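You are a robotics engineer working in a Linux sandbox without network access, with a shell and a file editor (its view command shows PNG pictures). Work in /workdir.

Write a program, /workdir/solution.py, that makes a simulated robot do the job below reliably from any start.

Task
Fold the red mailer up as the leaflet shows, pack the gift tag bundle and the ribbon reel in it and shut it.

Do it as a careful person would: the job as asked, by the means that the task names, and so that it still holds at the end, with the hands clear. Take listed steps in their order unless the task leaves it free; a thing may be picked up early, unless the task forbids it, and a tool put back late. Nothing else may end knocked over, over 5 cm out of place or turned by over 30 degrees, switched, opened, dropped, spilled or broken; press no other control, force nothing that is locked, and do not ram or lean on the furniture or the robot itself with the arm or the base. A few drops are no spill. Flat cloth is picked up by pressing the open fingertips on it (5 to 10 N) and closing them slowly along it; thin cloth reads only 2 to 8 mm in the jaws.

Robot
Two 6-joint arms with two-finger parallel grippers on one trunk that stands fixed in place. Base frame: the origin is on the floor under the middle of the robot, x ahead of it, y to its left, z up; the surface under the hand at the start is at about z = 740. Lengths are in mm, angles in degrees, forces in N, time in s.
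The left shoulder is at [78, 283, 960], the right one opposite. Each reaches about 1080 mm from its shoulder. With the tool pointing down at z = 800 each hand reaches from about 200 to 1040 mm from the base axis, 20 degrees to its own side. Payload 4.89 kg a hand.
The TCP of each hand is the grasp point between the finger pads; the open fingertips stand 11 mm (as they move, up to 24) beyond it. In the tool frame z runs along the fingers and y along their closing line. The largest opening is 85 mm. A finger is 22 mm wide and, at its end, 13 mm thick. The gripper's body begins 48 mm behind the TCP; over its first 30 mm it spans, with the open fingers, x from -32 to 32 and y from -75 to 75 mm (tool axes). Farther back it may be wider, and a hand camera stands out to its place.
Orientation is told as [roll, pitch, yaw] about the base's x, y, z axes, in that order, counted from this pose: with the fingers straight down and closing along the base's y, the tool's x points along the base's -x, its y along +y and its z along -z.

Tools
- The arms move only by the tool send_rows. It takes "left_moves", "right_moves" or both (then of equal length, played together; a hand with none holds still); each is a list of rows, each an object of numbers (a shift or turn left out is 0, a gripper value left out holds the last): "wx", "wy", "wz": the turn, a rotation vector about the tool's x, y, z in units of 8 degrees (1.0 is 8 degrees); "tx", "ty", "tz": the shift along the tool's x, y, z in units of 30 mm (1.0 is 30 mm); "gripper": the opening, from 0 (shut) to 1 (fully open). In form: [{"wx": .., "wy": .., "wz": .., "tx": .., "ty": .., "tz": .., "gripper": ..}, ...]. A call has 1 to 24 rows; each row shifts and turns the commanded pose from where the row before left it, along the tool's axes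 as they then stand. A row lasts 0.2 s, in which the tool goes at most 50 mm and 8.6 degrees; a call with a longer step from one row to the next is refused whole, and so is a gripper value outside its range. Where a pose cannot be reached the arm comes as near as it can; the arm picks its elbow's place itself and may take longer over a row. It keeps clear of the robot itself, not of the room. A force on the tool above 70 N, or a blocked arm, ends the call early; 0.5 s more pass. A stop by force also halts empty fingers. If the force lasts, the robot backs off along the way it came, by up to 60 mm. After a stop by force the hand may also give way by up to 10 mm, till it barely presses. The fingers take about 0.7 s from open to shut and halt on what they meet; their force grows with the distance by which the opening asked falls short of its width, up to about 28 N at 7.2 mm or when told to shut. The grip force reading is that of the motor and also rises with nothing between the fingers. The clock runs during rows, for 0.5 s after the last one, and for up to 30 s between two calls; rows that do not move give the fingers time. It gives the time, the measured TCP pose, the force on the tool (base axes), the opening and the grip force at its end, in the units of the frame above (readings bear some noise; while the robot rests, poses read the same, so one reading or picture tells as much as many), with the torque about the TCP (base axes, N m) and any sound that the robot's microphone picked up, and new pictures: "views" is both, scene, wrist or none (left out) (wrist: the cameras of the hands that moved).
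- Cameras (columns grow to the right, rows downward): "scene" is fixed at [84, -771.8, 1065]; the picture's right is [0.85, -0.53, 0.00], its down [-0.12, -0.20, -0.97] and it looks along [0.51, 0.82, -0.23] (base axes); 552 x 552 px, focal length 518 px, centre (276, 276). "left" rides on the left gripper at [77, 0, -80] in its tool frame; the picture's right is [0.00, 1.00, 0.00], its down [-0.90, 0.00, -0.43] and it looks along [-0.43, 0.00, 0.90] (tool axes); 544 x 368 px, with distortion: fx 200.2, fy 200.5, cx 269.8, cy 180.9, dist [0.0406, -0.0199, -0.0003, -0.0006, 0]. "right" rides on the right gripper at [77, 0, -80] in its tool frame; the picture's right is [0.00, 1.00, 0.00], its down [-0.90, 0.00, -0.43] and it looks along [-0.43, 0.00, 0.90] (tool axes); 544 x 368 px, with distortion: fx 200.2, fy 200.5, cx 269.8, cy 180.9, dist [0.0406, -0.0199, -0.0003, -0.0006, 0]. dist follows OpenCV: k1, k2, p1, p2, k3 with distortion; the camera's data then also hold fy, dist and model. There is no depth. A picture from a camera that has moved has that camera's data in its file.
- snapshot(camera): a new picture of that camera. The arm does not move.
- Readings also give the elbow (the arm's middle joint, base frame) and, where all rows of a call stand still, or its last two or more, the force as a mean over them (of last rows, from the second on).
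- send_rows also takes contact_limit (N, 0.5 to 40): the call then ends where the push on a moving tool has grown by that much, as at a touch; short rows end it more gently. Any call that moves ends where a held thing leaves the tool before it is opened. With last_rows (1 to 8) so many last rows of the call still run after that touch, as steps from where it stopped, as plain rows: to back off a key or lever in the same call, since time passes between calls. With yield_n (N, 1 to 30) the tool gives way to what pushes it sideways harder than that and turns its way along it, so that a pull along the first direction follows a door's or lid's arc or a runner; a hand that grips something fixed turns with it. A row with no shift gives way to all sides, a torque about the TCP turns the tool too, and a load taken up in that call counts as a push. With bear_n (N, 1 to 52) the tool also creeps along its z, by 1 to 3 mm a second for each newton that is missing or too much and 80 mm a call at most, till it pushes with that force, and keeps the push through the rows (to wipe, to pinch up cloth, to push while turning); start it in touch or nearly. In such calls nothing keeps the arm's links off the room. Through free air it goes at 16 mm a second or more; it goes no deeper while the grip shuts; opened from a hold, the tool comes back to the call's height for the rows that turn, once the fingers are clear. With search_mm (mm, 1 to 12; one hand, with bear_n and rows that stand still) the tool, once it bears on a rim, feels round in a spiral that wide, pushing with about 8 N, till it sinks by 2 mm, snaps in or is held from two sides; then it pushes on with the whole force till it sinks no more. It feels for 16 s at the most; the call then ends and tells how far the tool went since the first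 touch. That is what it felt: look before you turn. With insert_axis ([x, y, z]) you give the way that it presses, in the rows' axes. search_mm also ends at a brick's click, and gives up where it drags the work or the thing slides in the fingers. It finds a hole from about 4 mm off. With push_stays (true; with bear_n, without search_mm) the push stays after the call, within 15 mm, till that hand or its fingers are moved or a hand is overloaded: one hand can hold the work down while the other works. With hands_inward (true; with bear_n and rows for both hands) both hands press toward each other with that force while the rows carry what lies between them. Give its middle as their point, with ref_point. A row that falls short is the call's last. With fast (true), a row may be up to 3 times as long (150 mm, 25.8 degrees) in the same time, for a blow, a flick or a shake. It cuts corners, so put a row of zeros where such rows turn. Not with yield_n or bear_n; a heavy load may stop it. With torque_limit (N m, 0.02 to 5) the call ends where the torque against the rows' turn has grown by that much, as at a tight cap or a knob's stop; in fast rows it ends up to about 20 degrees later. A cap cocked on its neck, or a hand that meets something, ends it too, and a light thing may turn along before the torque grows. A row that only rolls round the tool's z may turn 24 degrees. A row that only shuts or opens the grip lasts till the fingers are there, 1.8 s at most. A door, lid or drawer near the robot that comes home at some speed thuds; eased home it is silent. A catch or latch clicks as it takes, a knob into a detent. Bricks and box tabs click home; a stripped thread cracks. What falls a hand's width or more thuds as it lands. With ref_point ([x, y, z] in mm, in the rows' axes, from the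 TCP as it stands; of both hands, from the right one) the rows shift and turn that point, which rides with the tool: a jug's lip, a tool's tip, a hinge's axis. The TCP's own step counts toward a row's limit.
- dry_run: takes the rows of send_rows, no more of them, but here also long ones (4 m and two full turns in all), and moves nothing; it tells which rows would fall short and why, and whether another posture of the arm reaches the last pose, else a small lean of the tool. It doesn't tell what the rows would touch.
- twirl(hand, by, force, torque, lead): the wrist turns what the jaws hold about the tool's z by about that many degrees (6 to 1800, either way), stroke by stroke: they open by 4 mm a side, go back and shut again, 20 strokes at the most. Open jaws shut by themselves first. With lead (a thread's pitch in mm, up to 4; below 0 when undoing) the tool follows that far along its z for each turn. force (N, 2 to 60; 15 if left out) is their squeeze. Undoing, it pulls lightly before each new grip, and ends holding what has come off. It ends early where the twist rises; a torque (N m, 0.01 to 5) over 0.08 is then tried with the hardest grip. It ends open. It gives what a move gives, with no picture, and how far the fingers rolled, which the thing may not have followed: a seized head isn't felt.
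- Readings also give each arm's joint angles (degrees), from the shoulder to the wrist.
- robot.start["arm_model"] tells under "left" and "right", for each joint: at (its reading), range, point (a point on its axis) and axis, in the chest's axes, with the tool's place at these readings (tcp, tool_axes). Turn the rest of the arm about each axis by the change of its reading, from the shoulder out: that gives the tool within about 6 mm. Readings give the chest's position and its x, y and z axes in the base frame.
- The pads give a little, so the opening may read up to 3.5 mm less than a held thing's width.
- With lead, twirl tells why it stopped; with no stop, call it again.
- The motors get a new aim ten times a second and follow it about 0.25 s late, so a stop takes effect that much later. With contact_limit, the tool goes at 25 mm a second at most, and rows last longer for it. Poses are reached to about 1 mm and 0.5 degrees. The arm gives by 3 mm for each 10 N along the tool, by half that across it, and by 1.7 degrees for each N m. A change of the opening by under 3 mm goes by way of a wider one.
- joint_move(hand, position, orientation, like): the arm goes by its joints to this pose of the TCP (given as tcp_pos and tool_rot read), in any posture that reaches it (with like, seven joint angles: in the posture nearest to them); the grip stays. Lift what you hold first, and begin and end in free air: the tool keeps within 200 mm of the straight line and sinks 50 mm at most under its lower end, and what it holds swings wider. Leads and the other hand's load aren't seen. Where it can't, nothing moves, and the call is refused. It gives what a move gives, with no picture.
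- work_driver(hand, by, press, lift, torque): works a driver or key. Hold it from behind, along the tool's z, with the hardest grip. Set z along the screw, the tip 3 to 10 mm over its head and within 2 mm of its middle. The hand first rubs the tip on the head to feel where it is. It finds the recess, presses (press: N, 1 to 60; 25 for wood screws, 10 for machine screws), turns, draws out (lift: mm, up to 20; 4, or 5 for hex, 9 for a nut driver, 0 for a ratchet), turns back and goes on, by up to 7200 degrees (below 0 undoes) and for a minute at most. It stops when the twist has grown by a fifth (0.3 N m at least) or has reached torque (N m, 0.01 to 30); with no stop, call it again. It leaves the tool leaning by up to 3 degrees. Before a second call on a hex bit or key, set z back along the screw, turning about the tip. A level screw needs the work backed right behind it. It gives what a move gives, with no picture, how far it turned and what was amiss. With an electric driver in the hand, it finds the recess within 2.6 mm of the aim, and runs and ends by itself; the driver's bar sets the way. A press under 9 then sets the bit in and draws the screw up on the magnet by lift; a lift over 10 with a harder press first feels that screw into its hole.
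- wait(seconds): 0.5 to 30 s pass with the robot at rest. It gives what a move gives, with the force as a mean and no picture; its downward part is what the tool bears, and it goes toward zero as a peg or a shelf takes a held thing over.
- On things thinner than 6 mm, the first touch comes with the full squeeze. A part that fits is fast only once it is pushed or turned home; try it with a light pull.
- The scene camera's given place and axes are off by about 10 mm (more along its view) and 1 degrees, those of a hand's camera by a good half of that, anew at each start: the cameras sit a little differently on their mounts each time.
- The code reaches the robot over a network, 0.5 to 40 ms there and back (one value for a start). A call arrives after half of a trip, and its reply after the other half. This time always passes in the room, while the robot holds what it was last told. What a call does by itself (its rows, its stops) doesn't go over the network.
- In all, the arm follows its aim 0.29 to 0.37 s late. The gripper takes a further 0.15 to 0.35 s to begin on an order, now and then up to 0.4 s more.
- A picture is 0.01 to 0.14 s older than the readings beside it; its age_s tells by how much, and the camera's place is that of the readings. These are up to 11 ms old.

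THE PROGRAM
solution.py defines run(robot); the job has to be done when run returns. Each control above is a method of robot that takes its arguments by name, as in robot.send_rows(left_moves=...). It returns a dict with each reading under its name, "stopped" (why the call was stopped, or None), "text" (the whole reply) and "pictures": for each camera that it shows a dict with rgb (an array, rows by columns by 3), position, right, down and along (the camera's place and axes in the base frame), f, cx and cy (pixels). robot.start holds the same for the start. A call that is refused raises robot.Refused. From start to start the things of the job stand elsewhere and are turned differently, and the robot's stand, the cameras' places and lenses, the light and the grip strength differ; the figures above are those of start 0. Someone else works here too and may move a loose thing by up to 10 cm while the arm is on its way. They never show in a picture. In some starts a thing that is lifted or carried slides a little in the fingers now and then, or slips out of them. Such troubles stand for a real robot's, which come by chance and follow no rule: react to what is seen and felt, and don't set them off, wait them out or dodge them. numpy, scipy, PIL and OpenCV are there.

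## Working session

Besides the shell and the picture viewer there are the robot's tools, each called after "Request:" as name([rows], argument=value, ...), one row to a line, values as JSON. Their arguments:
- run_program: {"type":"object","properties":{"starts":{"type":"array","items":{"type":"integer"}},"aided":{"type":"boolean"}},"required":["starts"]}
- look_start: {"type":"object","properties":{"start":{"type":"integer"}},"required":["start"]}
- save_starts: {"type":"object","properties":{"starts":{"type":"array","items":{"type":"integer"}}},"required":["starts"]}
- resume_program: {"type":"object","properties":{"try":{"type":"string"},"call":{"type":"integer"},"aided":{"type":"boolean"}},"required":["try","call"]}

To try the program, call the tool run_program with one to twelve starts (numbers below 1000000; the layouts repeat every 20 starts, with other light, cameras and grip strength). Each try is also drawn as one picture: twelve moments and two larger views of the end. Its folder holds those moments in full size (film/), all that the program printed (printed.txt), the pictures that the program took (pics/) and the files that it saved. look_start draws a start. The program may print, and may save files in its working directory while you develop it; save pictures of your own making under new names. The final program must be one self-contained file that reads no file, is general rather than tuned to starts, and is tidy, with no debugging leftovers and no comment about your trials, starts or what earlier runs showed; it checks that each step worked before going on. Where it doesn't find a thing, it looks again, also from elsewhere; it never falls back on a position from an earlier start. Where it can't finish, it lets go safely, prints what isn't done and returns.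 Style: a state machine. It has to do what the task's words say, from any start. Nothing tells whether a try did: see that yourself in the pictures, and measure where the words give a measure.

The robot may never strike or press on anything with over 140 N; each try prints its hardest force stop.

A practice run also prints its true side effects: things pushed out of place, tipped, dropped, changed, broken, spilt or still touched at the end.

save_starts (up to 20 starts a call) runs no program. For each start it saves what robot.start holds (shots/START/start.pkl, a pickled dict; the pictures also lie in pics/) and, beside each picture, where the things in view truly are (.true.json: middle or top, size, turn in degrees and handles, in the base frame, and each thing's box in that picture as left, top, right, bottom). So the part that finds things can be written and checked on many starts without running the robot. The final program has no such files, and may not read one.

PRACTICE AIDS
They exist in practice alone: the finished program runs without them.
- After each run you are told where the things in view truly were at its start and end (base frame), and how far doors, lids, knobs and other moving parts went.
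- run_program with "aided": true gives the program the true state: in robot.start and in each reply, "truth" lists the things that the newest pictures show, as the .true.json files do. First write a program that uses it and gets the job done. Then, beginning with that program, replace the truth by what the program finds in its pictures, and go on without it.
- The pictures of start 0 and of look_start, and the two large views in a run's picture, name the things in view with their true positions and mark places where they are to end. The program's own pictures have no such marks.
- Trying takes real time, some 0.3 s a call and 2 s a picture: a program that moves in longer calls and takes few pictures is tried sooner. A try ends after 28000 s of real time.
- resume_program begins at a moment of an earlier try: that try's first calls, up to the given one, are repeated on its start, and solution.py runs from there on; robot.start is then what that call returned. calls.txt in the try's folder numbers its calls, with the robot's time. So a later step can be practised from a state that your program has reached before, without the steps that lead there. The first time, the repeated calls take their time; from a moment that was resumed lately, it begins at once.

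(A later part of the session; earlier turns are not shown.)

```bash
cd /workdir; ls; wc -l src/*; cat src/d_job.py
```

```text
L
S
S2
b.py
my
pics
runs
shots
solution.py
src
start0
  127 src/a_geom.py
  381 src/b_vision.py
  162 src/c_rig.py
  853 src/d_job.py
 1523 total


# ------------------------------------------------------------------------------------------------ getting about
WALL = LID_Y - WALL_Y
HIGHEST = TABLE_Z + 245  # fingertips at this height pass over the mailer however it is folded


def heading(hand, degrees):
    """A heading that is given for the right side, mirrored for the left."""
    return degrees if hand == "right" else 180 - degrees


def twist(pose):
    """The heading of the hand's camera in the base frame, 0 to 360: the wrist cannot pass through 0."""
    quaternion = Rotation.from_matrix(pose.axes @ DOWN).as_quat()
    return (np.degrees(2 * np.arctan2(quaternion[2], quaternion[3])) + 180) % 360


def halfway(a, b):
    upright = turn("z", (twist(a) + twist(b)) / 2 + 180) @ DOWN
    half = Rotation.from_matrix(a.axes.T @ b.axes).as_rotvec() / 2
    axes = upright if abs(twist(a) - twist(b)) > 120 else a.axes @ cv2.Rodrigues(half)[0]
    return Pose((a.position + b.position) / 2, axes, b.opening)


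def reach(hand, points):
    """How far places on the table are from the axis of a hand's arm."""
    return np.linalg.norm(points[..., :2] - (60, -420 * SIDE[hand]), axis=-1)


def distance(a, b):
    return np.linalg.norm(a.origin - b.origin)


class Workplace:
    """What is known about the table and the things on it, and the ways to look at them and move among them."""

    def __init__(self, robot):
        self.arms = Arms(robot)
        self.mounts = {hand: np.zeros(6) for hand in HANDS}
        self.mailer = self.table = None
        self.items = dict.fromkeys(ITEMS)  # name -> the frame in which it lies, or None while that is not known
        self.packed = set()
        self.doubted = []  # the creases that may have changed since they were last seen

    def at(self, point, **options):
        return hand_pose(self.mailer, point, **options)

    def work_spot(self):
        return bench(np.clip(self.table.back - 295, self.table.edge + 50, self.table.edge + 120), 0)

    def ceiling(self):
        return max(outline[:, 2].max() for outline in self.mailer.outlines().values()) + 35

    def travel(self, goals, ceiling=None):
        """Leads each hand through the free air above the mailer to its goal, or along its list of them."""
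        paths, ceiling = {}, ceiling or self.ceiling()
        for hand, goal in goals.items():
            self.arms.ease_off(hand)
            goal = [goal] if isinstance(goal, Pose) else goal
            up, over = (raised(pose, max(0, ceiling - tip_of(pose)[2])) for pose in (self.arms.aim[hand], goal[0]))
            paths[hand] = [up, halfway(up, over), over, *goal]
        self.arms.go(paths, hold=2)
        for hand in goals:
            self.arms.sync(hand)

    def stand_aside(self, hand):
        self.travel({hand: hand_pose(self.work_spot(), (330 * SIDE[hand], 0, 180), opening=WIDEST)})

    def views(self, hands=HANDS):
        return [View(hand, self.arms.picture(hand), self.mounts[hand]) for hand in hands]

    def overview(self, places=((490, 190), (620, 170))):
        """Pictures of the whole table from high up."""
        views = []
        for x, y in places:
            self.travel({hand: hand_pose(bench(x, 0), (y * s, 0, 330), lean=8, toward=90, opening=WIDEST)
                         for hand, s in SIDE.items()}, HIGHEST)
            views += self.views()
        return views

    def locate(self, views, creases=()):
        """Brings the mailer's pose and the angles of `creases` up to date; returns how far it had moved."""
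        found = search_mailer(views, self.mailer, creases)
        found = fit_mailer(views, found, {"x": 8, "y": 8, "yaw": 3, **dict.fromkeys(creases, 15)})[0]
        if red_share(views, found) < 0.8 or stray_share(views, found) > 0.2:
            raise Trouble("the mailer does not look as it should")
        moved, self.mailer = distance(found, self.mailer) + 1.5 * abs(wrap(found["yaw"] - self.mailer["yaw"])), found
        return moved

    def confirm(self, creases=()):
        """Makes sure, from where the hands are, that the mailer is still about where they are heading."""
        if self.locate(self.views(), creases) > 22:
            raise Trouble("the mailer has been moved")

    def approach(self, hand, pose, back):
        """Brings a hand to a pose on the mailer, with a last look from `back` mm short of it."""
        before = self.mailer
        self.travel({hand: backed(pose, back)})
        self.confirm()
        pose = Pose(self.mailer.to_world(before.to_local(pose.position)), self.mailer.axes @ before.axes.T @ pose.axes, pose.opening)
        self.arms.go({hand: [backed(pose, back), pose]}, step=20, hold=2)

    def expect(self, angles):
        self.mailer = self.mailer.but(angles)
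        self.doubted += [name for name in angles if name not in self.doubted]

    def inspect(self):
        """Looks at the mailer from two opposite corners and measures the creases that are in doubt."""
        frame, height = bench(*self.mailer.origin[:2]), max(130, self.ceiling() - TABLE_Z)
        self.travel({hand: hand_pose(frame, (x, y, height), way, 10, way, WIDEST)
                     for hand, x, y, way in (("left", -120, 90, 155), ("right", 125, 0, -50))})
        self.locate(self.views(), self.doubted)
        self.doubted = []

    def survey(self):
        """Finds the flat blank, calibrates the cameras on it, and maps the table."""
        wide = self.overview()
        blank = find_blank(wide) or find_blank(wide + self.overview(((420, 330), (680, 330))))
        if not blank:
            raise Trouble("the flat mailer was not found")
        frame, close = bench(*blank.to_world((0, 50, 0))[:2]), []
        for x, y, camera, lean in ((125, -10, -90, 10), (110, -20, -10, 0)):
            self.arms.go({hand: hand_pose(frame, (x * s, y, 160), heading(hand, camera), lean, 90, WIDEST)
                          for hand, s in SIDE.items()}, hold=2)
            close += self.views()
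        mounts = {hand: np.zeros(6) for hand in HANDS}
        blank, agreeing = fit_mailer(wide + close, blank, {"x": 20, "y": 20, "yaw": 5}, mounts, (20, 14, 10, 7, 5, 4, 3, 3))
        if min(red_share([view], blank) for view in close) < 0.8 or agreeing < 1200:
            raise Trouble("the mailer did not lie still")
        self.mounts, self.mailer = mounts, blank
        self.map_table(wide)

    def map_table(self, views):
        self.items = {name: find_item(views, name) or self.items[name] for name in ITEMS}
        footprints = [footprint(name, frame) for name, frame in self.items.items() if frame]
        self.table = Table(views, [*self.mailer.outlines().values(), *footprints])

    def look_around(self, places=((490, 190), (620, 170))):
        """Finds the mailer and the items anew."""
        views = self.overview(places)
        self.locate(views, self.doubted)
        for name in ITEMS.keys() - self.packed:
            self.items[name] = find_item(views, name) or self.items[name]

    def seek(self, name):
        for places in (((490, 190), (620, 170)), ((420, 330), (680, 330)), ((430, 110), (560, 420))):
            self.look_around(places)
            if self.items[name]:
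                return
        raise Trouble(f"the {ITEMS[name].title} was not found")

    def let_go(self, hand, opening=35, back=50):
        self.arms.grip(hand, opening)
        self.arms.go({hand: backed(self.arms.aim[hand], back)})

    def withdraw(self):
        """Lets go of whatever is held, setting an item down first, and lifts both hands clear."""
        arms = self.arms
        for hand in HANDS:
            arms.sync(hand)
            if arms.laden == hand and arms.opening(hand) > arms.aim[hand].opening + 4:
                arms.feel(hand, vec(0, 0, TABLE_Z + 2 - arms.tip(hand)[2]), limit=3, step=4)
            arms.ease_off(hand)
            if arms.opening(hand) > arms.aim[hand].opening + 0.8:
                arms.move({hand: arms.aim[hand]._replace(opening=min(WIDEST, arms.opening(hand) + 14))}, hold=3)
        arms.laden = None
        for hand in HANDS:
            if arms.tip(hand)[2] < HIGHEST - 10:
                clear = backed(arms.aim[hand], 60)
                arms.move({hand: [clear, raised(clear, max(0, HIGHEST - tip_of(clear)[2]))]}, step=25)


# ------------------------------------------------------------------------------------------------ the two items
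WORKING_ROOM = polygon((-228, -120), (228, -120), (228, 110), (170, 260), (-130, 260), (-228, 110))
REEL_PLACE, BUNDLE_PLACE = vec(43, 21), vec(-13, 2)  # in the box, where the lid's wings pass them


def nearer_hand(frame):
    return "left" if frame["y"] > 0 else "right"


def grasp(frame, name, spare=0):
    """The hand on an item that lies in the middle of `frame`, with its length along Y."""
    item = ITEMS[name]
    pose = hand_pose(frame, (0, item.hold, 4 + PAD_X * sin(item.lean)), lean=item.lean, toward=-90, opening=item.width)
    return pose._replace(opening=item.width + spare)


class Packer(Workplace):
    """Moves the items out of the way, and later into the box."""

    def freed(self):
        """The mailer once it has been drawn out from under the leaflet, if it lies there."""
        foot = self.table.snag(self.mailer)
        if not foot:
            return self.mailer
        depth = max(foot.to_local(outline)[:, 1].max() for outline in self.mailer.outlines().values())
        x, y, _ = self.mailer.origin - (depth + 30) * foot.axes[:, 1]
        return self.mailer.but({"x": x, "y": y})

    def route(self):
        """The mailer's way to the work spot, which keeps it clear of the leaflet."""
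        start, goal = self.freed(), self.work_spot()
        route = [start]
        for share in np.linspace(0, 1, 13):
            x, y, _ = start.origin + share * (goal.origin - start.origin)
            stage = start.but({"x": x, "y": y, "yaw": FACING + (1 - share) * wrap(start["yaw"] - FACING)})
            beyond = max(outline[:, 0].max() for outline in stage.outlines().values()) + 20 - self.table.back
            route.append(stage.but({"x": x - max(0, beyond)}))
        return route

    def clearance(self, to_the_end=True):
        """How far each cell of the table is from the room that the mailer and the fingers need for folding.

        Unless `to_the_end`, only the steps count that get the mailer free of the leaflet."""
        stages = [self.mailer, *(stage.but({"front": 86}) for stage in self.route()[:None if to_the_end else 1])]
        zones = [outline for stage in stages for outline in stage.outlines().values()]
        if to_the_end:
            zones.append(self.work_spot().to_world(WORKING_ROOM))
        if self.mailer["front"] < 62:
            zones.append(self.mailer.to_world(polygon((-60, -135), (60, -135), (60, 0), (-60, 0))))
        return self.table.ground.depth(self.table.ground.mask(zones) == 0)

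    def snagged(self):
        return self.mailer["back"] < 30 and bool(self.table.snag(self.mailer))

    def in_the_way(self, name):
        covered = self.table.ground.mask([footprint(name, self.items[name])]) > 0
        return self.clearance(not self.snagged())[covered].min(initial=99) < 14

    def parking(self, hand, name):
        """The nearest place on the mat where an item is out of the way and the hand can get at it."""
        ground, radius, clearance = self.table.ground, ITEMS[name].length / 2, self.clearance()
        others = [footprint(other, frame) for other, frame in self.items.items() if frame and other != name]
        x, y, _ = np.moveaxis(ground.points, -1, 0)
        cost = np.linalg.norm(ground.points - self.items[name].origin, axis=-1) + 1e5 * ((x > 850) | (y * SIDE[hand] > 0))
        for room, wanted, weight in ((clearance, radius + 20, 300), (clearance, radius + 28, 20),
                                     (self.table.room, radius, 100), (self.table.room, radius + 40, 4),
                                     (reach(hand, ground.points), 375 if ITEMS[name].lean else 335, 100),
                                     (ground.depth(ground.mask(others) == 0), radius + 60, 30)):
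            cost += weight * np.maximum(0, wanted - room)
        return bench(*ground.points[np.unravel_index(cost.argmin(), cost.shape)][:2])

    def clear_away(self, name):
        hand = nearer_hand(self.items[name])
        spot = self.parking(hand, name)
        self.pick(hand, name)
        self.carry(hand, name, [grasp(spot, name)], self.ceiling())
        self.set_down(hand, name, grasp(spot, name))
        self.items[name] = self.sight(hand, name, spot)

    def sight(self, hand, name, spot):
        """Looks down on an item that should be at `spot`, and returns where it is."""
        self.travel({hand: hand_pose(spot, (0, 50, 110), opening=WIDEST)})
        found = find_item(self.views([hand]), name, (spot.origin[:2], 140), 1.5)
        if not found:
            self.items[name] = None
            raise Trouble(f"the {ITEMS[name].title} is not where it was")
        return found

    def around(self, hand, name):
        """The open hand around an item. Close to the arm's foot, it leans sideways rather than toward that."""
        frame = self.items[name]
        if ITEMS[name].lean and reach(hand, frame.origin) < 375:
            frame = frame.but({"yaw": FACING - 125 * SIDE[hand]})
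        return grasp(frame, name, 26)

    def pick(self, hand, name):
        """Takes an item from the table."""
        item, arms = ITEMS[name], self.arms
        self.stand_aside(OTHER[hand])
        self.items[name] = self.sight(hand, name, self.items[name])
        for _ in range(3):
            pose = self.around(hand, name)
            arms.go({hand: [raised(pose, 90), raised(pose, 32)]}, hold=2)
            found = find_item(self.views([hand]), name, (self.items[name].origin[:2], 70), 1.5)
            settled = found and distance(found, self.items[name]) < 6
            self.items[name] = found or self.sight(hand, name, self.items[name])
            if settled:
                break
        if arms.move({hand: self.around(hand, name)}, step=5, contact_limit=6):
            raise Trouble(f"a finger landed on something beside the {item.title}")
        arms.grip(hand, item.width - 10)
        self.check_hold(hand, name)
        arms.laden, self.items[name] = hand, None

    def carry(self, hand, name, goals, height):
        """Carries the item, with the fingertips at `height`, to over each of the poses `goals`."""
        opening = self.arms.aim[hand].opening
        self.travel({hand: [raised(goal, height - tip_of(goal)[2], opening) for goal in goals]}, height)
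        self.check_hold(hand, name)

    def check_hold(self, hand, name):
        if abs(self.arms.opening(hand) - ITEMS[name].width) > 5:
            raise Trouble(f"the {ITEMS[name].title} is not between the fingers")

    def set_down(self, hand, name, goal):
        """Lowers the item to the pose `goal`, or till it rests, and leaves it there."""
< truncated lines 317-574 >
... the mailer in place."""
        s = SIDE[hand]
        self.pinch(hand, clasp(self.mailer.but({"front": 86}), "front", (40 * s, -WALL_Y - 30), -90 + 28 * s, s, 35))

    def sweep(self, hand, behind, aside, ahead):
        """Folds an upright panel inward. `behind` gives the hand's pose behind it for each angle."""
        start = shifted(behind(0), self.mailer.axes @ vec(0, ahead, 0))
        self.travel({hand: [shifted(start, self.mailer.axes @ vec(aside * SIDE[hand], 0, 10)), start]})
        if self.arms.move({hand: [behind(angle) for angle in range(0, 161, 10)]}, step=10, contact_limit=10):
            self.arms.go({hand: shifted(self.arms.aim[hand], self.mailer.axes @ vec(15 * SIDE[hand], 0, 0))}, step=8)
            raise Trouble("the panel caught on something")
        self.arms.wait(6)
        path = [behind(angle) for angle in (140, 115, 90, 70)]
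        self.arms.go({hand: [*path, backed(path[-1], 60)]}, step=20)

    def behind_ear(self, hand, end, angle):
        """The shut fingers behind an ear that is folded by `angle`, leaning so that only their tips touch it."""
        def over(angles, values):
            return np.interp(angle, angles, values)

        radius, gap = 33 if end == "front" else over((40, 100), (33, 28)), 13.5
        x = SIDE[hand] * (EAR_X + radius * cos(angle) + gap * sin(angle))
        y = WALL_Y - radius * sin(angle) + gap * cos(angle)
        if end == "front":
            return self.at((x, -y, 31), lean=19, toward=heading(hand, -15))
        way = heading(hand, -min(angle, 90))
        return self.at((x, y, over((20, 60), (12, 19))), camera=way, lean=over((40, 100), (42, 26)), toward=way)

    def stands_in(self, ear):
        return ear in self.swept and self.mailer[ear] > 65

    def fold_ears(self, hand):
        self.hold_front(OTHER[hand])
        for end, aside, ahead in (("back", 40, 22), ("front", 0, -18)):
            ear = f"{hand} {end} ear"
            if not self.stands_in(ear):
                self.expect({ear: 45})
                self.sweep(hand, partial(self.behind_ear, hand, end), aside, ahead)
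                self.expect({ear: 88})
                self.swept.add(ear)
        self.let_go(OTHER[hand])
        self.expect({"front": 85, "back": 83})
        self.inspect()

    def crease_inner(self, hand):
        """Folds the inner wall right over onto the outer one, after which it stands about upright."""
        s, hinge = SIDE[hand], (TOP_X + INNER_X) / 2
        length, angle = EDGE_X - hinge, self.mailer[f"{hand} inner"]
        self.travel({hand: pushing(self.crease(s * hinge, -30, 90 * s), -length - 5, 45)})
        self.confirm()
        frame = self.crease(s * hinge, -30, 90 * s)
        self.expect({f"{hand} inner": 88})
        self.raise_panel(hand, frame, length, angle, (*OVER_THE_TOP[:3], (34, 19), *[(38, 7)] * 9))
        self.arms.go({hand: [pushing(frame, y, z) for y, z in ((15, 32), (-20, 45), (-30, 75))]}, step=20)

    def lift_outer(self, hand):
        """Lifts the outer wall by the inner one, far enough for a finger to get under it."""
        s = SIDE[hand]

        def by_inner(angle, opening=0):
            mailer = self.mailer.but({f"{hand} outer": angle, f"{hand} top": 5, f"{hand} inner": 90 - 0.45 * angle})
            return clasp(mailer, f"{hand} inner", (s * (INNER_X + 25), -12), heading(hand, 0), -s, opening)

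        self.travel({hand: [backed(by_inner(0, 36), 50), by_inner(0, 36)]}, self.passage(hand))
        self.shut_on_card(hand)
        self.expect({f"{hand} outer": 28, f"{hand} inner": 80})
        self.arms.go({hand: [by_inner(angle) for angle in (*range(5, 61, 5), *range(50, 24, -5))]})
        self.let_go(hand, 30, 45)

    def passage(self, hand):
        """How high a hand has to go on its way to its side wall: not at all if it is beside that already."""
        x, y, z = self.mailer.to_local(self.arms.tip(hand))
        return TABLE_Z if SIDE[hand] * x > SIDE_X and z < 100 else self.ceiling()

    def astride(self, hand, x, z, lean, opening):
        """The fingers across a side wall, with the tip of the outer pad at (`x`, `z`)."""
        s = SIDE[hand]
        return self.at((s * x, -4, z), lean=lean, toward=heading(hand, 0), opening=opening, offset=(0, -s * opening / 2))

    def turn_side_in(self, hand):
        """Raises the outer wall with the outer pad, then brings the inner wall down with the other finger."""
        self.travel({hand: [self.astride(hand, 175, z, 38, WIDEST) for z in (70, 10)]}, self.passage(hand))
        self.expect({f"{hand} {panel}": 90 for panel in ("outer", "top", "inner")})
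        path = [self.astride(hand, SIDE_X + 48 * cos(a) + sin(a), 48 * sin(a) - cos(a), 38, WIDEST) for a in range(20, 91, 10)]
        self.arms.go({hand: path}, step=10)
        self.arms.go({hand: [self.astride(hand, SIDE_X + 1, 48, 38, opening) for opening in (68, 51, 36)]}, step=4, hold=3)
        stages = (48, 20, 36), (48, 8, 36), (44, 0, 36), (36, 0, 32), (30, 0, 24), (27, 0, 17), (26, 0, 10)
        self.arms.go({hand: [self.astride(hand, SIDE_X + 1, *stage) for stage in stages]}, step=3, spin=5, hold=3)
        if self.arms.opening(hand) > 22:
            raise Trouble("the inner wall has not come down")

    def click_tab(self, hand):
        """Presses on the wall's top with the palm, between loose fingers; tells whether its tab clicked home."""
        arms = self.arms

        def along(y, z, lean):
            return self.at((EAR_X * SIDE[hand], y, z), lean=lean, toward=-90, opening=10)

        arms.sounds = ""
        arms.go({hand: [along(-4, 26, 0), along(32, 26, 45), along(32, 21, 45)]}, spin=5, hold=2)
        arms.grip(OTHER[hand], 35)
        arms.go({hand: arms.aim[hand]._replace(opening=5)}, hold=6)
        for _ in range(15):
            push = arms.force(hand)[2]
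            if "click" in arms.sounds or push > 58:
                break
            arms.go({hand: raised(arms.aim[hand], -5 if push < 12 else -2.5)}, step=2.5, hold=3)
        clicked, eased = "click" in arms.sounds, along(32, 20, 45)._replace(opening=5)
        arms.go({hand: eased}, step=5)
        arms.grip(hand, 26 if clicked else WIDEST)
        away = backed(arms.aim[hand], 70) if clicked else raised(arms.aim[hand], 90)
        arms.go({hand: away, OTHER[hand]: backed(arms.aim[OTHER[hand]], 50)})
        return clicked

    def right_back(self):
        """Tips the back wall upright by the flap, so that its ears sink out of the side walls' way."""
        behind, ahead = (self.touching("flap", FLAP_Y + 30, {"back": back, "lid": lid}) for back, lid in ((64, 0), (91, 3)))
        self.travel({"right": behind})
        self.expect({"back": 87, "lid": 2})
        self.arms.go({"right": ahead}, step=15, hold=8)
        self.arms.go({"right": behind}, step=15)

    def roll_side(self, hand):
        """Rolls a side wall over its two ears and locks it."""
        stood = self.mailer[f"{hand} outer"] > 80
        self.hold_front(OTHER[hand])
        if self.mailer[f"{hand} outer"] < 18:
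            if self.mailer[f"{hand} top"] + self.mailer[f"{hand} inner"] < 70:
                self.crease_inner(hand)
            self.lift_outer(hand)
        if not self.locked:
            self.right_back()
        self.turn_side_in(hand)
        clicked = self.click_tab(hand)
        self.expect({"back": 83})
        self.inspect()
        if self.mailer[f"{hand} outer"] > 80 and (clicked or stood):
            self.locked.add(hand)
            self.mailer = self.mailer.but({f"{hand} {panel}": 90 for panel in ("outer", "top", "inner")})

    def on_outside(self, panel, y, angles):
        """Where the middle of a panel's outside is at `y` of the flat blank, with its creases at `angles`."""
        R, t = self.mailer.but(angles).frames()[panel]
        return self.mailer.to_local(R @ vec(0, y, 0) + t)

    def behind_wing(self, hand, angle):
        """The shut fingers behind a wing that is folded by `angle`."""
        radius, gap = 32, 12.7
        shift = vec(SIDE[hand] * (WING_X + radius * cos(angle) + gap * sin(angle)), gap * cos(angle) - radius * sin(angle), 0)
        way = heading(hand, -min(angle, 90))
        return self.at(self.on_outside("lid", 170, {}) + shift, camera=way, lean=25, toward=way)

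    def fold_wing(self, hand):
        holder = OTHER[hand]
        s = SIDE[holder]
        self.stand_aside(hand)
        self.pinch(holder, clasp(self.mailer, "lid", (38 * s, FLAP_Y - 12), 90 - 35 * s, s, 50), 70)
        self.expect({f"{hand} wing": 92})
        self.sweep(hand, partial(self.behind_wing, hand), 40, 15)
        self.let_go(holder, 40, 70)
        self.expect({"lid": self.mailer["lid"]})
        self.inspect()

    def crease_flap(self):
        """Creases the flap only a little past a right angle: the spring that is left in it keeps the lid shut."""
        def by_flap(lid, flap, opening=0):
            return clasp(self.mailer.but({"lid": lid, "flap": flap}), "flap", (0, FLAP_Y + 14), 90, -1, opening)

        self.hold_box("left")
        start, creased = (self.mailer["lid"], self.mailer["flap"]), (-28, 100)
        self.travel({"right": [backed(by_flap(*start, 50), 50), by_flap(*start, 50)]})
        self.expect({"lid": start[0], "flap": start[1]})
        self.shut_on_card("right")
        self.arms.go({"right": [by_flap(*angles) for angles in np.linspace(start, creased, 13)]}, spin=5)
        self.arms.wait(4)
        if self.arms.force("left")[2] < 8:
            raise Trouble("the box has slipped from under the fingers")
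        self.expect({"lid": -13, "flap": 56})
        self.arms.go({"right": [by_flap(*angles) for angles in np.linspace(creased, (-15, 55), 6)]}, spin=5)
        self.let_go("right", 30)

    def touching(self, panel, y, angles):
        """The hand upright, with the front edge of its fingertips on the outside of a panel."""
        return self.at(self.on_outside(panel, y, {"back": 89, **angles}) + (12, 0, 0), opening=24, offset=(PAD_X, 0))

    def lower_lid(self):
        self.hold_box("left")
        path = [self.touching("lid", FLAP_Y - 12, {"lid": angle}) for angle in (-42, *range(-10, 71, 10))]
        self.travel({"right": path[0]})
        self.expect({"back": 89, "lid": 40, "flap": self.mailer["flap"]})
        self.arms.go({"right": path}, step=12, hold=10)
        self.arms.go({"right": [*path[:3:-1], raised(path[3], 30)]}, step=15)
        self.confirm(["lid"])

    def tuck_flap(self):
        """With the open fingers across the flap's crease, bends the flap in with one and shuts the lid with the other."""
        def across(panel, y, lid, flap, lean):
            point = self.on_outside(panel, y, {"back": 89, "lid": lid, "flap": flap})
            return self.at(point, camera=0, lean=lean, toward=-90, opening=38, offset=(0, 19 if panel == "flap" else -19))

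        self.hold_box("left")
        path = [across("flap", FLAP_Y + 35, lid, flap, 35)
                for lid, flap in ((36, 56), (42, 72), (46, 86), (49, 100), (52, 110), (57, 113), (62, 111))]
        path += [across("lid", FLAP_Y - 28, lid, 90, lean) for lid, lean in ((66, 35), (72, 26), (79, 14), (87, 2))]
        self.travel({"right": raised(path[0], 25)})
        self.expect({"lid": 38, "flap": 60})
        self.arms.go({"right": path}, step=3, spin=3, hold=10)
        self.arms.go({"right": raised(path[-1], 110)}, step=15, hold=10)
        self.expect({"lid": 85, "flap": 92})
        self.confirm(["lid"])

    def press_lid(self):
        """Pushes the back wall upright, which brings the flap up to the front wall, and presses the lid down."""
        self.hold_box("left")
        behind, upright = (self.at((10, WALL_Y + gap, 46), opening=24, offset=(PAD_X, 0)) for gap in (22, 0))
        self.travel({"right": behind})
        self.expect({"back": 90, "lid": 90, "flap": 90})
        self.arms.move({"right": upright}, step=3, hold=3, contact_limit=7)
        above, on = (self.at((10, -25, z), opening=36) for z in (110, 62))
        self.arms.go({"right": [behind, raised(behind, 65), above]}, step=20)
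        self.arms.go({"right": on}, step=6, hold=2)
        self.arms.feel("right", vec(0, 0, -7), limit=6)
        self.arms.wait(20)
        self.arms.go({"right": above}, step=6, hold=2)
        self.arms.wait(5)
        self.lid_pressed = True
        self.inspect()


# ------------------------------------------------------------------------------------------------ the state machine
MOST_TRIES = 5


class Job(Folder):
    def next_state(self):
        """The first step, in the leaflet's order, that is still to do by what was last seen; None at the end."""
        m = self.mailer
        if not self.table:
            return "survey",
        for name, frame in self.items.items():
            if not frame:
                return "seek", name
            if len(self.locked) < 2 and self.in_the_way(name):
                return "clear_away", name
        if m["front"] < (72 if self.snagged() else 62):
            return "fold_front",
        if self.snagged():
            return "free_mailer",
        closing = m["back"] + m["lid"]
        if closing < 115 and m["flap"] < 42 and self.astray():
            return "place",
        if m["back"] < 65:
            return ("raise_wing" if m["back"] < 30 and m["right wing"] < 16 else "fold_back"),
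        for hand in ("right", "left"):
            if hand not in self.locked and not all(self.stands_in(f"{hand} {end} ear") for end in ("back", "front")):
                return "fold_ears", hand
        for hand in ("right", "left"):
            if hand not in self.locked:
                return "roll_side", hand
        for name in ITEMS:
            if name not in self.packed:
                return "pack", name
        for hand in ("right", "left"):
            if m[f"{hand} wing"] < 75:
                return "fold_wing", hand
        if closing < 115:
            return ("crease_flap" if m["flap"] < 42 else "lower_lid"),
        if closing < 150:
            return "tuck_flap",
        if closing < 171 or not self.lid_pressed:
            return "press_lid",
        return None

    def step(self, name, *arguments):
        getattr(self, name)(*arguments)

    def recover(self):
        self.withdraw()
        if self.table:
            self.look_around()
            self.inspect()


def run(robot):
    job, tries = Job(robot), Counter()
    state = job.next_state()
    while state and tries[state] < MOST_TRIES:
        tries[state] += 1
        try:
            job.step(*state)
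            state = job.next_state()
        except (Trouble, robot.Refused) as trouble:
            print(f"{' '.join(state)}: {trouble}")
            state = ("recover",) if state != ("recover",) else state
        tries[("recover",)] *= state == ("recover",)
    job.withdraw()
    print(f"Not done: {' '.join(job.next_state() or state)} and the steps after it." if state else "The mailer is packed and shut.")
```

```bash
cd /workdir; sed -n 315,577p src/d_job.py
```

```text
        self.travel({hand: self.at((0, 40, HIGHEST - TABLE_Z), opening=WIDEST)})
        views = self.views()
        self.locate(views)
        self.items[name] = find_item([views[HANDS.index(hand)]], name, (self.mailer.origin[:2], 120), 1.5)
        if not self.in_box(name):
            raise Trouble(f"the {ITEMS[name].title} is not in the box")

    def hold_box(self, hand):
        """Presses on the top of a side wall, clear of the lid's way."""
        if hand not in self.arms.pressing:
            way = heading(hand, 0)
            pose = self.at((SIDE[hand] * (SIDE_X + CARD / 2), 0, 63), camera=way, lean=25, toward=way, opening=55, offset=(-6, 0))
            self.approach(hand, pose, 30)
            self.arms.press(hand, 22)
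            if self.mailer.to_local(self.arms.tip(hand))[2] < 45:
                raise Trouble("the box is not under the fingers")

    def push_reel(self):
        """Pushes the reel from where it lies in the box into the right rear corner."""
        start = self.mailer.to_local(self.items["reel"].origin)[:2]
        self.hold_box("right")
        way = (REEL_PLACE - start) / np.linalg.norm(REEL_PLACE - start)
        behind = ITEMS["reel"].width / 2 + 12 * abs(way[0]) + 6 * abs(way[1])
        first, last = np.clip(start - (behind + 5) * way, (-42, -32), (44, 24)), REEL_PLACE - behind * way
        path = [self.at((*point, z), lean=15, toward=np.interp(point[0], (-35, 0), (-55, -100)))
                for point, z in ((first, 30), (first, 7), (last, 7), (last - 7 * way, 7), (last - 7 * way, 90))]
        self.travel({"left": path[0]})
        if self.arms.move({"left": path[1]}, step=5, contact_limit=5):
            raise Trouble("there is no room behind the reel")
        self.arms.go({"left": path[2:]}, step=12)

    def put_in(self, hand, name):
        """Brings an item in over a side wall, ahead of the lid and its wings."""
        def over(x, y):
            return grasp(Mailer(*self.mailer.to_world((x, y, CARD)), self.mailer["yaw"]), name)

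        self.pick(hand, name)
        x, y = (3, REEL_PLACE[1]) if name == "reel" else BUNDLE_PLACE
        self.locate(self.views([OTHER[hand]]))
        self.carry(hand, name, [over(210 * SIDE[hand], -10), over(x, -10), over(x, y)], TABLE_Z + WALL + 22)
        self.locate(self.views())
        self.carry(hand, name, [over(x, y)], TABLE_Z + WALL + 18)
        self.set_down(hand, name, over(x, y))

    def pack(self, name):
        hand = nearer_hand(self.items[name])
        if self.in_box(name):
            self.stand_aside(OTHER[hand])
        else:
            self.put_in(hand, name)
        self.look_in_box(hand, name)
        for _ in range(2):
            if name == "reel" and np.abs(self.mailer.to_local(self.items[name].origin)[:2] - REEL_PLACE).max() > 6:
                self.stand_aside("left")
                self.push_reel()
                self.look_in_box("left", name)
        self.packed.add(name)


# ------------------------------------------------------------------------------------------------ folding
def pushing(frame, y, z):
    """The shut fingers upright, their flat facing the +Y of `frame` and its lower edge at (`y`, `z`)."""
    return hand_pose(frame, (0, y, z), offset=(-PAD_X, 0))


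OVER_THE_TOP = (0, 35), (15, 32), (27, 26), (34, 23)  # the way on which `pushing` folds an upright wall far over


class Folder(Packer):
    """Folds the mailer's creases. Card springs back, so each is folded well past its right angle and held there."""

    def __init__(self, robot):
        super().__init__(robot)
        self.swept, self.locked = set(), set()  # the ears and the side walls that were felt to go home
        self.lid_pressed = False

    def crease(self, x, y, turned):
        """A frame at a point of the flat blank, turned so that the panel to be folded lies along its -Y."""
        return Mailer(*self.mailer.to_world((x, y, 0)), self.mailer["yaw"] + turned)

    def pry(self, hand, frame, length, bite):
        """Lifts the flat panel along the -Y of `frame` by pressing on its edge and swinging that up; tells if it came."""
        arms = self.arms

        def at(radius, angle, floor=0):
            return pushing(frame, -radius * cos(angle), radius * sin(angle) + floor)

        arms.go({hand: at(length + 5, 0, 22)}, hold=1)
        arms.feel(hand, vec(0, 0, -28), step=2)
        floor = frame.to_local(arms.tip(hand))[2] + 0.6
        if abs(floor) > 5:
            raise Trouble("the table was not felt beside the card")
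        for depth in (2, 4, 6):
            arms.go({hand: at(length - depth, 0, floor)}, step=3, hold=2)
            push = -arms.force(hand) @ frame.axes[:, 1]
            if push > 3:
                break
        else:
            raise Trouble("the card's edge was not felt")
        edge = -frame.to_local(arms.tip(hand))[1] - PAD_X + 0.1 * push
        arms.go({hand: at(edge + 4, 0, floor)}, hold=2)
        arms.sync(hand)
        path = [at(edge, 0, floor), *(at(edge - bite, angle, floor) for angle in (0, 0, 0, 3, 8, 14, 20, 27, 34, 40))]
        arms.go({hand: path}, hold=1)
        held = np.linalg.norm(arms.force(hand)) > 1.5
        arms.go({hand: [at(edge + 6, 28), at(edge + 6, 15)]})
        return held

    def raise_panel(self, hand, frame, length, angle, then):
        """Raises a panel that stands at `angle` by its edge, and goes on through the points `then`."""
        if angle < 9 and not any(self.pry(hand, frame, length, bite) for bite in (3, 4.5, 4)):
            raise Trouble("the card's edge keeps slipping off the fingers")
        path = [pushing(frame, -(length - 0.5) * cos(a), max(3, length * sin(a) - 16)) for a in np.linspace(8, 65, 10)]
        path = [pushing(frame, -length - 5, 3), *path, *(pushing(frame, y, z) for y, z in then)]
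        self.arms.go({hand: path}, step=10)

    def pinch(self, hand, pose, back=50):
        """Brings the open fingers astride a panel and shuts them on it."""
        self.approach(hand, pose, back)
        self.shut_on_card(hand)

    def shut_on_card(self, hand):
        self.arms.grip(hand, 0)
        if not 0.7 < self.arms.opening(hand) < 5:
            raise Trouble("the card is not between the fingers")

    def fold_front(self):
        m = self.mailer
        worker = "left" if sin(m["yaw"] - 90) > 0 else "right"
        holder = OTHER[worker]
        side = "right" if m.to_local(vec(60, -420 * SIDE[holder], TABLE_Z))[0] > 0 else "left"
        s, way = SIDE[side], heading(side, 45)
        self.travel({holder: self.at((35 * s, 42, 5), camera=way, lean=30, toward=way, offset=(PAD_X, 0)),
                     worker: pushing(self.crease(-20 * s, -WALL_Y, 0), -WALL - 5, 45)})
        self.arms.press(holder, 30)
        self.confirm()
        self.expect({"front": m["front"]})
        frame = self.crease(-20 * s, -WALL_Y, 0)
        self.raise_panel(worker, frame, WALL, m["front"], OVER_THE_TOP)
        self.expect({"front": 80})
        self.arms.wait(12)
        self.arms.go({worker: [pushing(frame, 15, 38), pushing(frame, -25, 45)]}, step=15)
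        self.inspect()

    def free_mailer(self):
        """Draws the mailer, with a steady pull, out from under the leaflet, which the other hand keeps in its place."""
        arms, m, foot = self.arms, self.mailer.but({"front": 86}), self.table.snag(self.mailer)
        keeper = "left" if 2 * foot["y"] > m["y"] else "right"
        puller, way = OTHER[keeper], -foot.axes[:, 1]
        s = 1 if m.to_local(vec(60, -420 * SIDE[puller], TABLE_Z))[0] > 0 else -1
        stop = hand_pose(foot, (0, -2, 11), lean=20, toward=heading(keeper, 0), offset=(-PAD_X, 0))
        self.travel({keeper: [raised(stop, 35), stop]})
        self.expect({"front": self.mailer["front"]})
        self.pinch(puller, min((clasp(m, "front", (10 * s, -WALL_Y - 7), -90 + 20 * s, camera, 35) for camera in (1, -1)),
                               key=lambda pose: abs(twist(pose) - 180)))
        goal = arms.tip(puller) @ way + distance(self.freed(), self.mailer)
        self.mailer = self.freed()
        for _ in range(120):
            pull, left = -arms.force(puller) @ way, goal - arms.tip(puller) @ way
            if left < 1 or arms.opening(puller) > 25:
                break
            stride = np.clip(0.4 * (50 - pull), -2, 12)
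            arms.go({puller: shifted(arms.aim[puller], stride * way)}, step=4, hold=2 if pull < 42 else 15)
        arms.sync(puller)
        arms.go({puller: arms.pose(puller)._replace(opening=0)}, step=4)
        self.let_go(puller)
        views = self.overview()
        self.locate(views, self.doubted)
        self.map_table(views)

    def astray(self):
        m, spot = self.mailer, self.work_spot()
        return distance(m, spot) > 30 or m["x"] < spot["x"] - 18 or abs(wrap(m["yaw"] - FACING)) > 10

    def place(self):
        """Slides the mailer by its front wall to the work spot, where it faces the robot."""
        route = self.route()
        hand = "left" if self.mailer.to_world((0, -WALL_Y, 0))[1] > 0 else "right"
        camera = 1 if wrap(self.mailer["yaw"] - FACING) < 0 else -1
        path = [clasp(stage.but({"front": 86}), "front", (0, -WALL_Y - 24), -90, camera) for stage in route]
        self.stand_aside(OTHER[hand])
        self.pinch(hand, path[0]._replace(opening=40))
        self.arms.go({hand: path}, step=20, spin=5)
        self.mailer = route[-1]
        self.let_go(hand, 40)
        self.inspect()

    def raise_wing(self):
        """Raises the right wing a little, as a handle by which to lift the lid."""
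        length = WING_EDGE_X - WING_X
        self.travel({"left": self.at((-10, 165, 5), camera=180, lean=15, toward=180, offset=(PAD_X, 0)),
                     "right": pushing(self.crease(WING_X, 168, 90), -length - 5, 45)})
        self.arms.press("left", 30)
        self.confirm()
        angle = self.mailer["right wing"]
        self.expect({"right wing": 28})
        self.raise_panel("right", self.crease(WING_X, 168, 90), length, angle, ((-35, 18), (-45, 8), (-55, 8)))
        self.inspect()

    def behind_lid(self, x, radius, angle):
        """The right hand reaching in from the side, with the flat of its fingers on the outside of the lid."""
        point = (x, WALL_Y + radius * cos(angle), radius * sin(angle))
        return self.at(point, camera=180 + min(angle, 90), lean=57, toward=0, offset=(PAD_X, 0))

    def lift_lid(self):
        """Lifts the lid and the back wall by the wing, far enough for the fingers to get under them."""
        def by_wing(angle, radius=31, opening=0):
            mailer = self.mailer.but({"back": angle, "lid": 0, "right wing": 52})
            return clasp(mailer, "right wing", (WING_X + radius, 163), 22, -1, opening)

        self.travel({"right": by_wing(0, 75, 46)})
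        self.confirm()
        self.arms.go({"right": by_wing(0, opening=46)}, step=15, hold=2)
        self.shut_on_card("right")
        self.expect({"back": 40, "right wing": 22})
        self.arms.go({"right": [by_wing(angle) for angle in (*range(0, 81, 5), 80, 80, *range(75, 39, -5))]})
        self.arms.grip("right", 30)
        self.arms.go({"right": [by_wing(40, 75, 30), self.behind_lid(150, 105, 22)]})

    def fold_back(self):
        """Folds the back wall, with the lid on it, and then sets the front wall's crease harder."""
        self.travel({"left": self.at((-170, 0, 5), camera=180, lean=15, toward=180, opening=60, offset=(PAD_X, 0))})
        self.arms.press("left", 30)
        if self.mailer["back"] < 30:
            self.lift_lid()
        else:
            self.travel({"right": self.behind_lid(150, 105, 22)})
        self.expect({"back": 87, "lid": 2})
        path = [self.behind_lid(66, np.interp(angle, (60, 100), (105, 78)), angle) for angle in (*range(22, 140, 10), 146)]
        self.arms.go({"right": path}, step=12)
        self.arms.wait(25)
        path = [self.behind_lid(66, 78, angle) for angle in (125, 105, 85, 65)] + [self.behind_lid(160, 78, 65)]
        self.arms.go({"right": path}, step=20)
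        self.expect({"front": 86})
        frame = self.crease(15, -WALL_Y, 0)
        self.travel({"right": pushing(frame, -35, 35)})
        self.arms.go({"right": [pushing(frame, y, z) for y, z in OVER_THE_TOP]}, step=10)
        self.arms.wait(20)
        self.arms.go({"right": [pushing(frame, 15, 38), pushing(frame, -25, 45)]}, step=15)
        self.inspect()

    def hold_front(self, hand):
        """Takes the front wall near the hand's own end, which keeps both it and the mailer in place."""
        s = SIDE[hand]
        self.pinch(hand, clasp(self.mailer.but({"front": 86}), "front", (40 * s, -WALL_Y - 30), -90 + 28 * s, s, 35))

    def sweep(self, hand, behind, aside, ahead):
        """Folds an upright panel inward. `behind` gives the hand's pose behind it for each angle."""
        start = shifted(behind(0), self.mailer.axes @ vec(0, ahead, 0))
        self.travel({hand: [shifted(start, self.mailer.axes @ vec(aside * SIDE[hand], 0, 10)), start]})
        if self.arms.move({hand: [behind(angle) for angle in range(0, 161, 10)]}, step=10, contact_limit=10):
            self.arms.go({hand: shifted(self.arms.aim[hand], self.mailer.axes @ vec(15 * SIDE[hand], 0, 0))}, step=8)
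            raise Trouble("the panel caught on something")
        self.arms.wait(6)
        path = [behind(angle) for angle in (140, 115, 90, 70)]
        self.arms.go({hand: [*path, backed(path[-1], 60)]}, step=20)

    def behind_ear(self, hand, end, angle):
        """The shut fingers behind an ear that is folded by `angle`, leaning so that only their tips touch it."""
        def over(angles, values):
            return np.interp(angle, angles, values)

        radius, gap = 33 if end == "front" else over((40, 100), (33, 28)), 13.5
```

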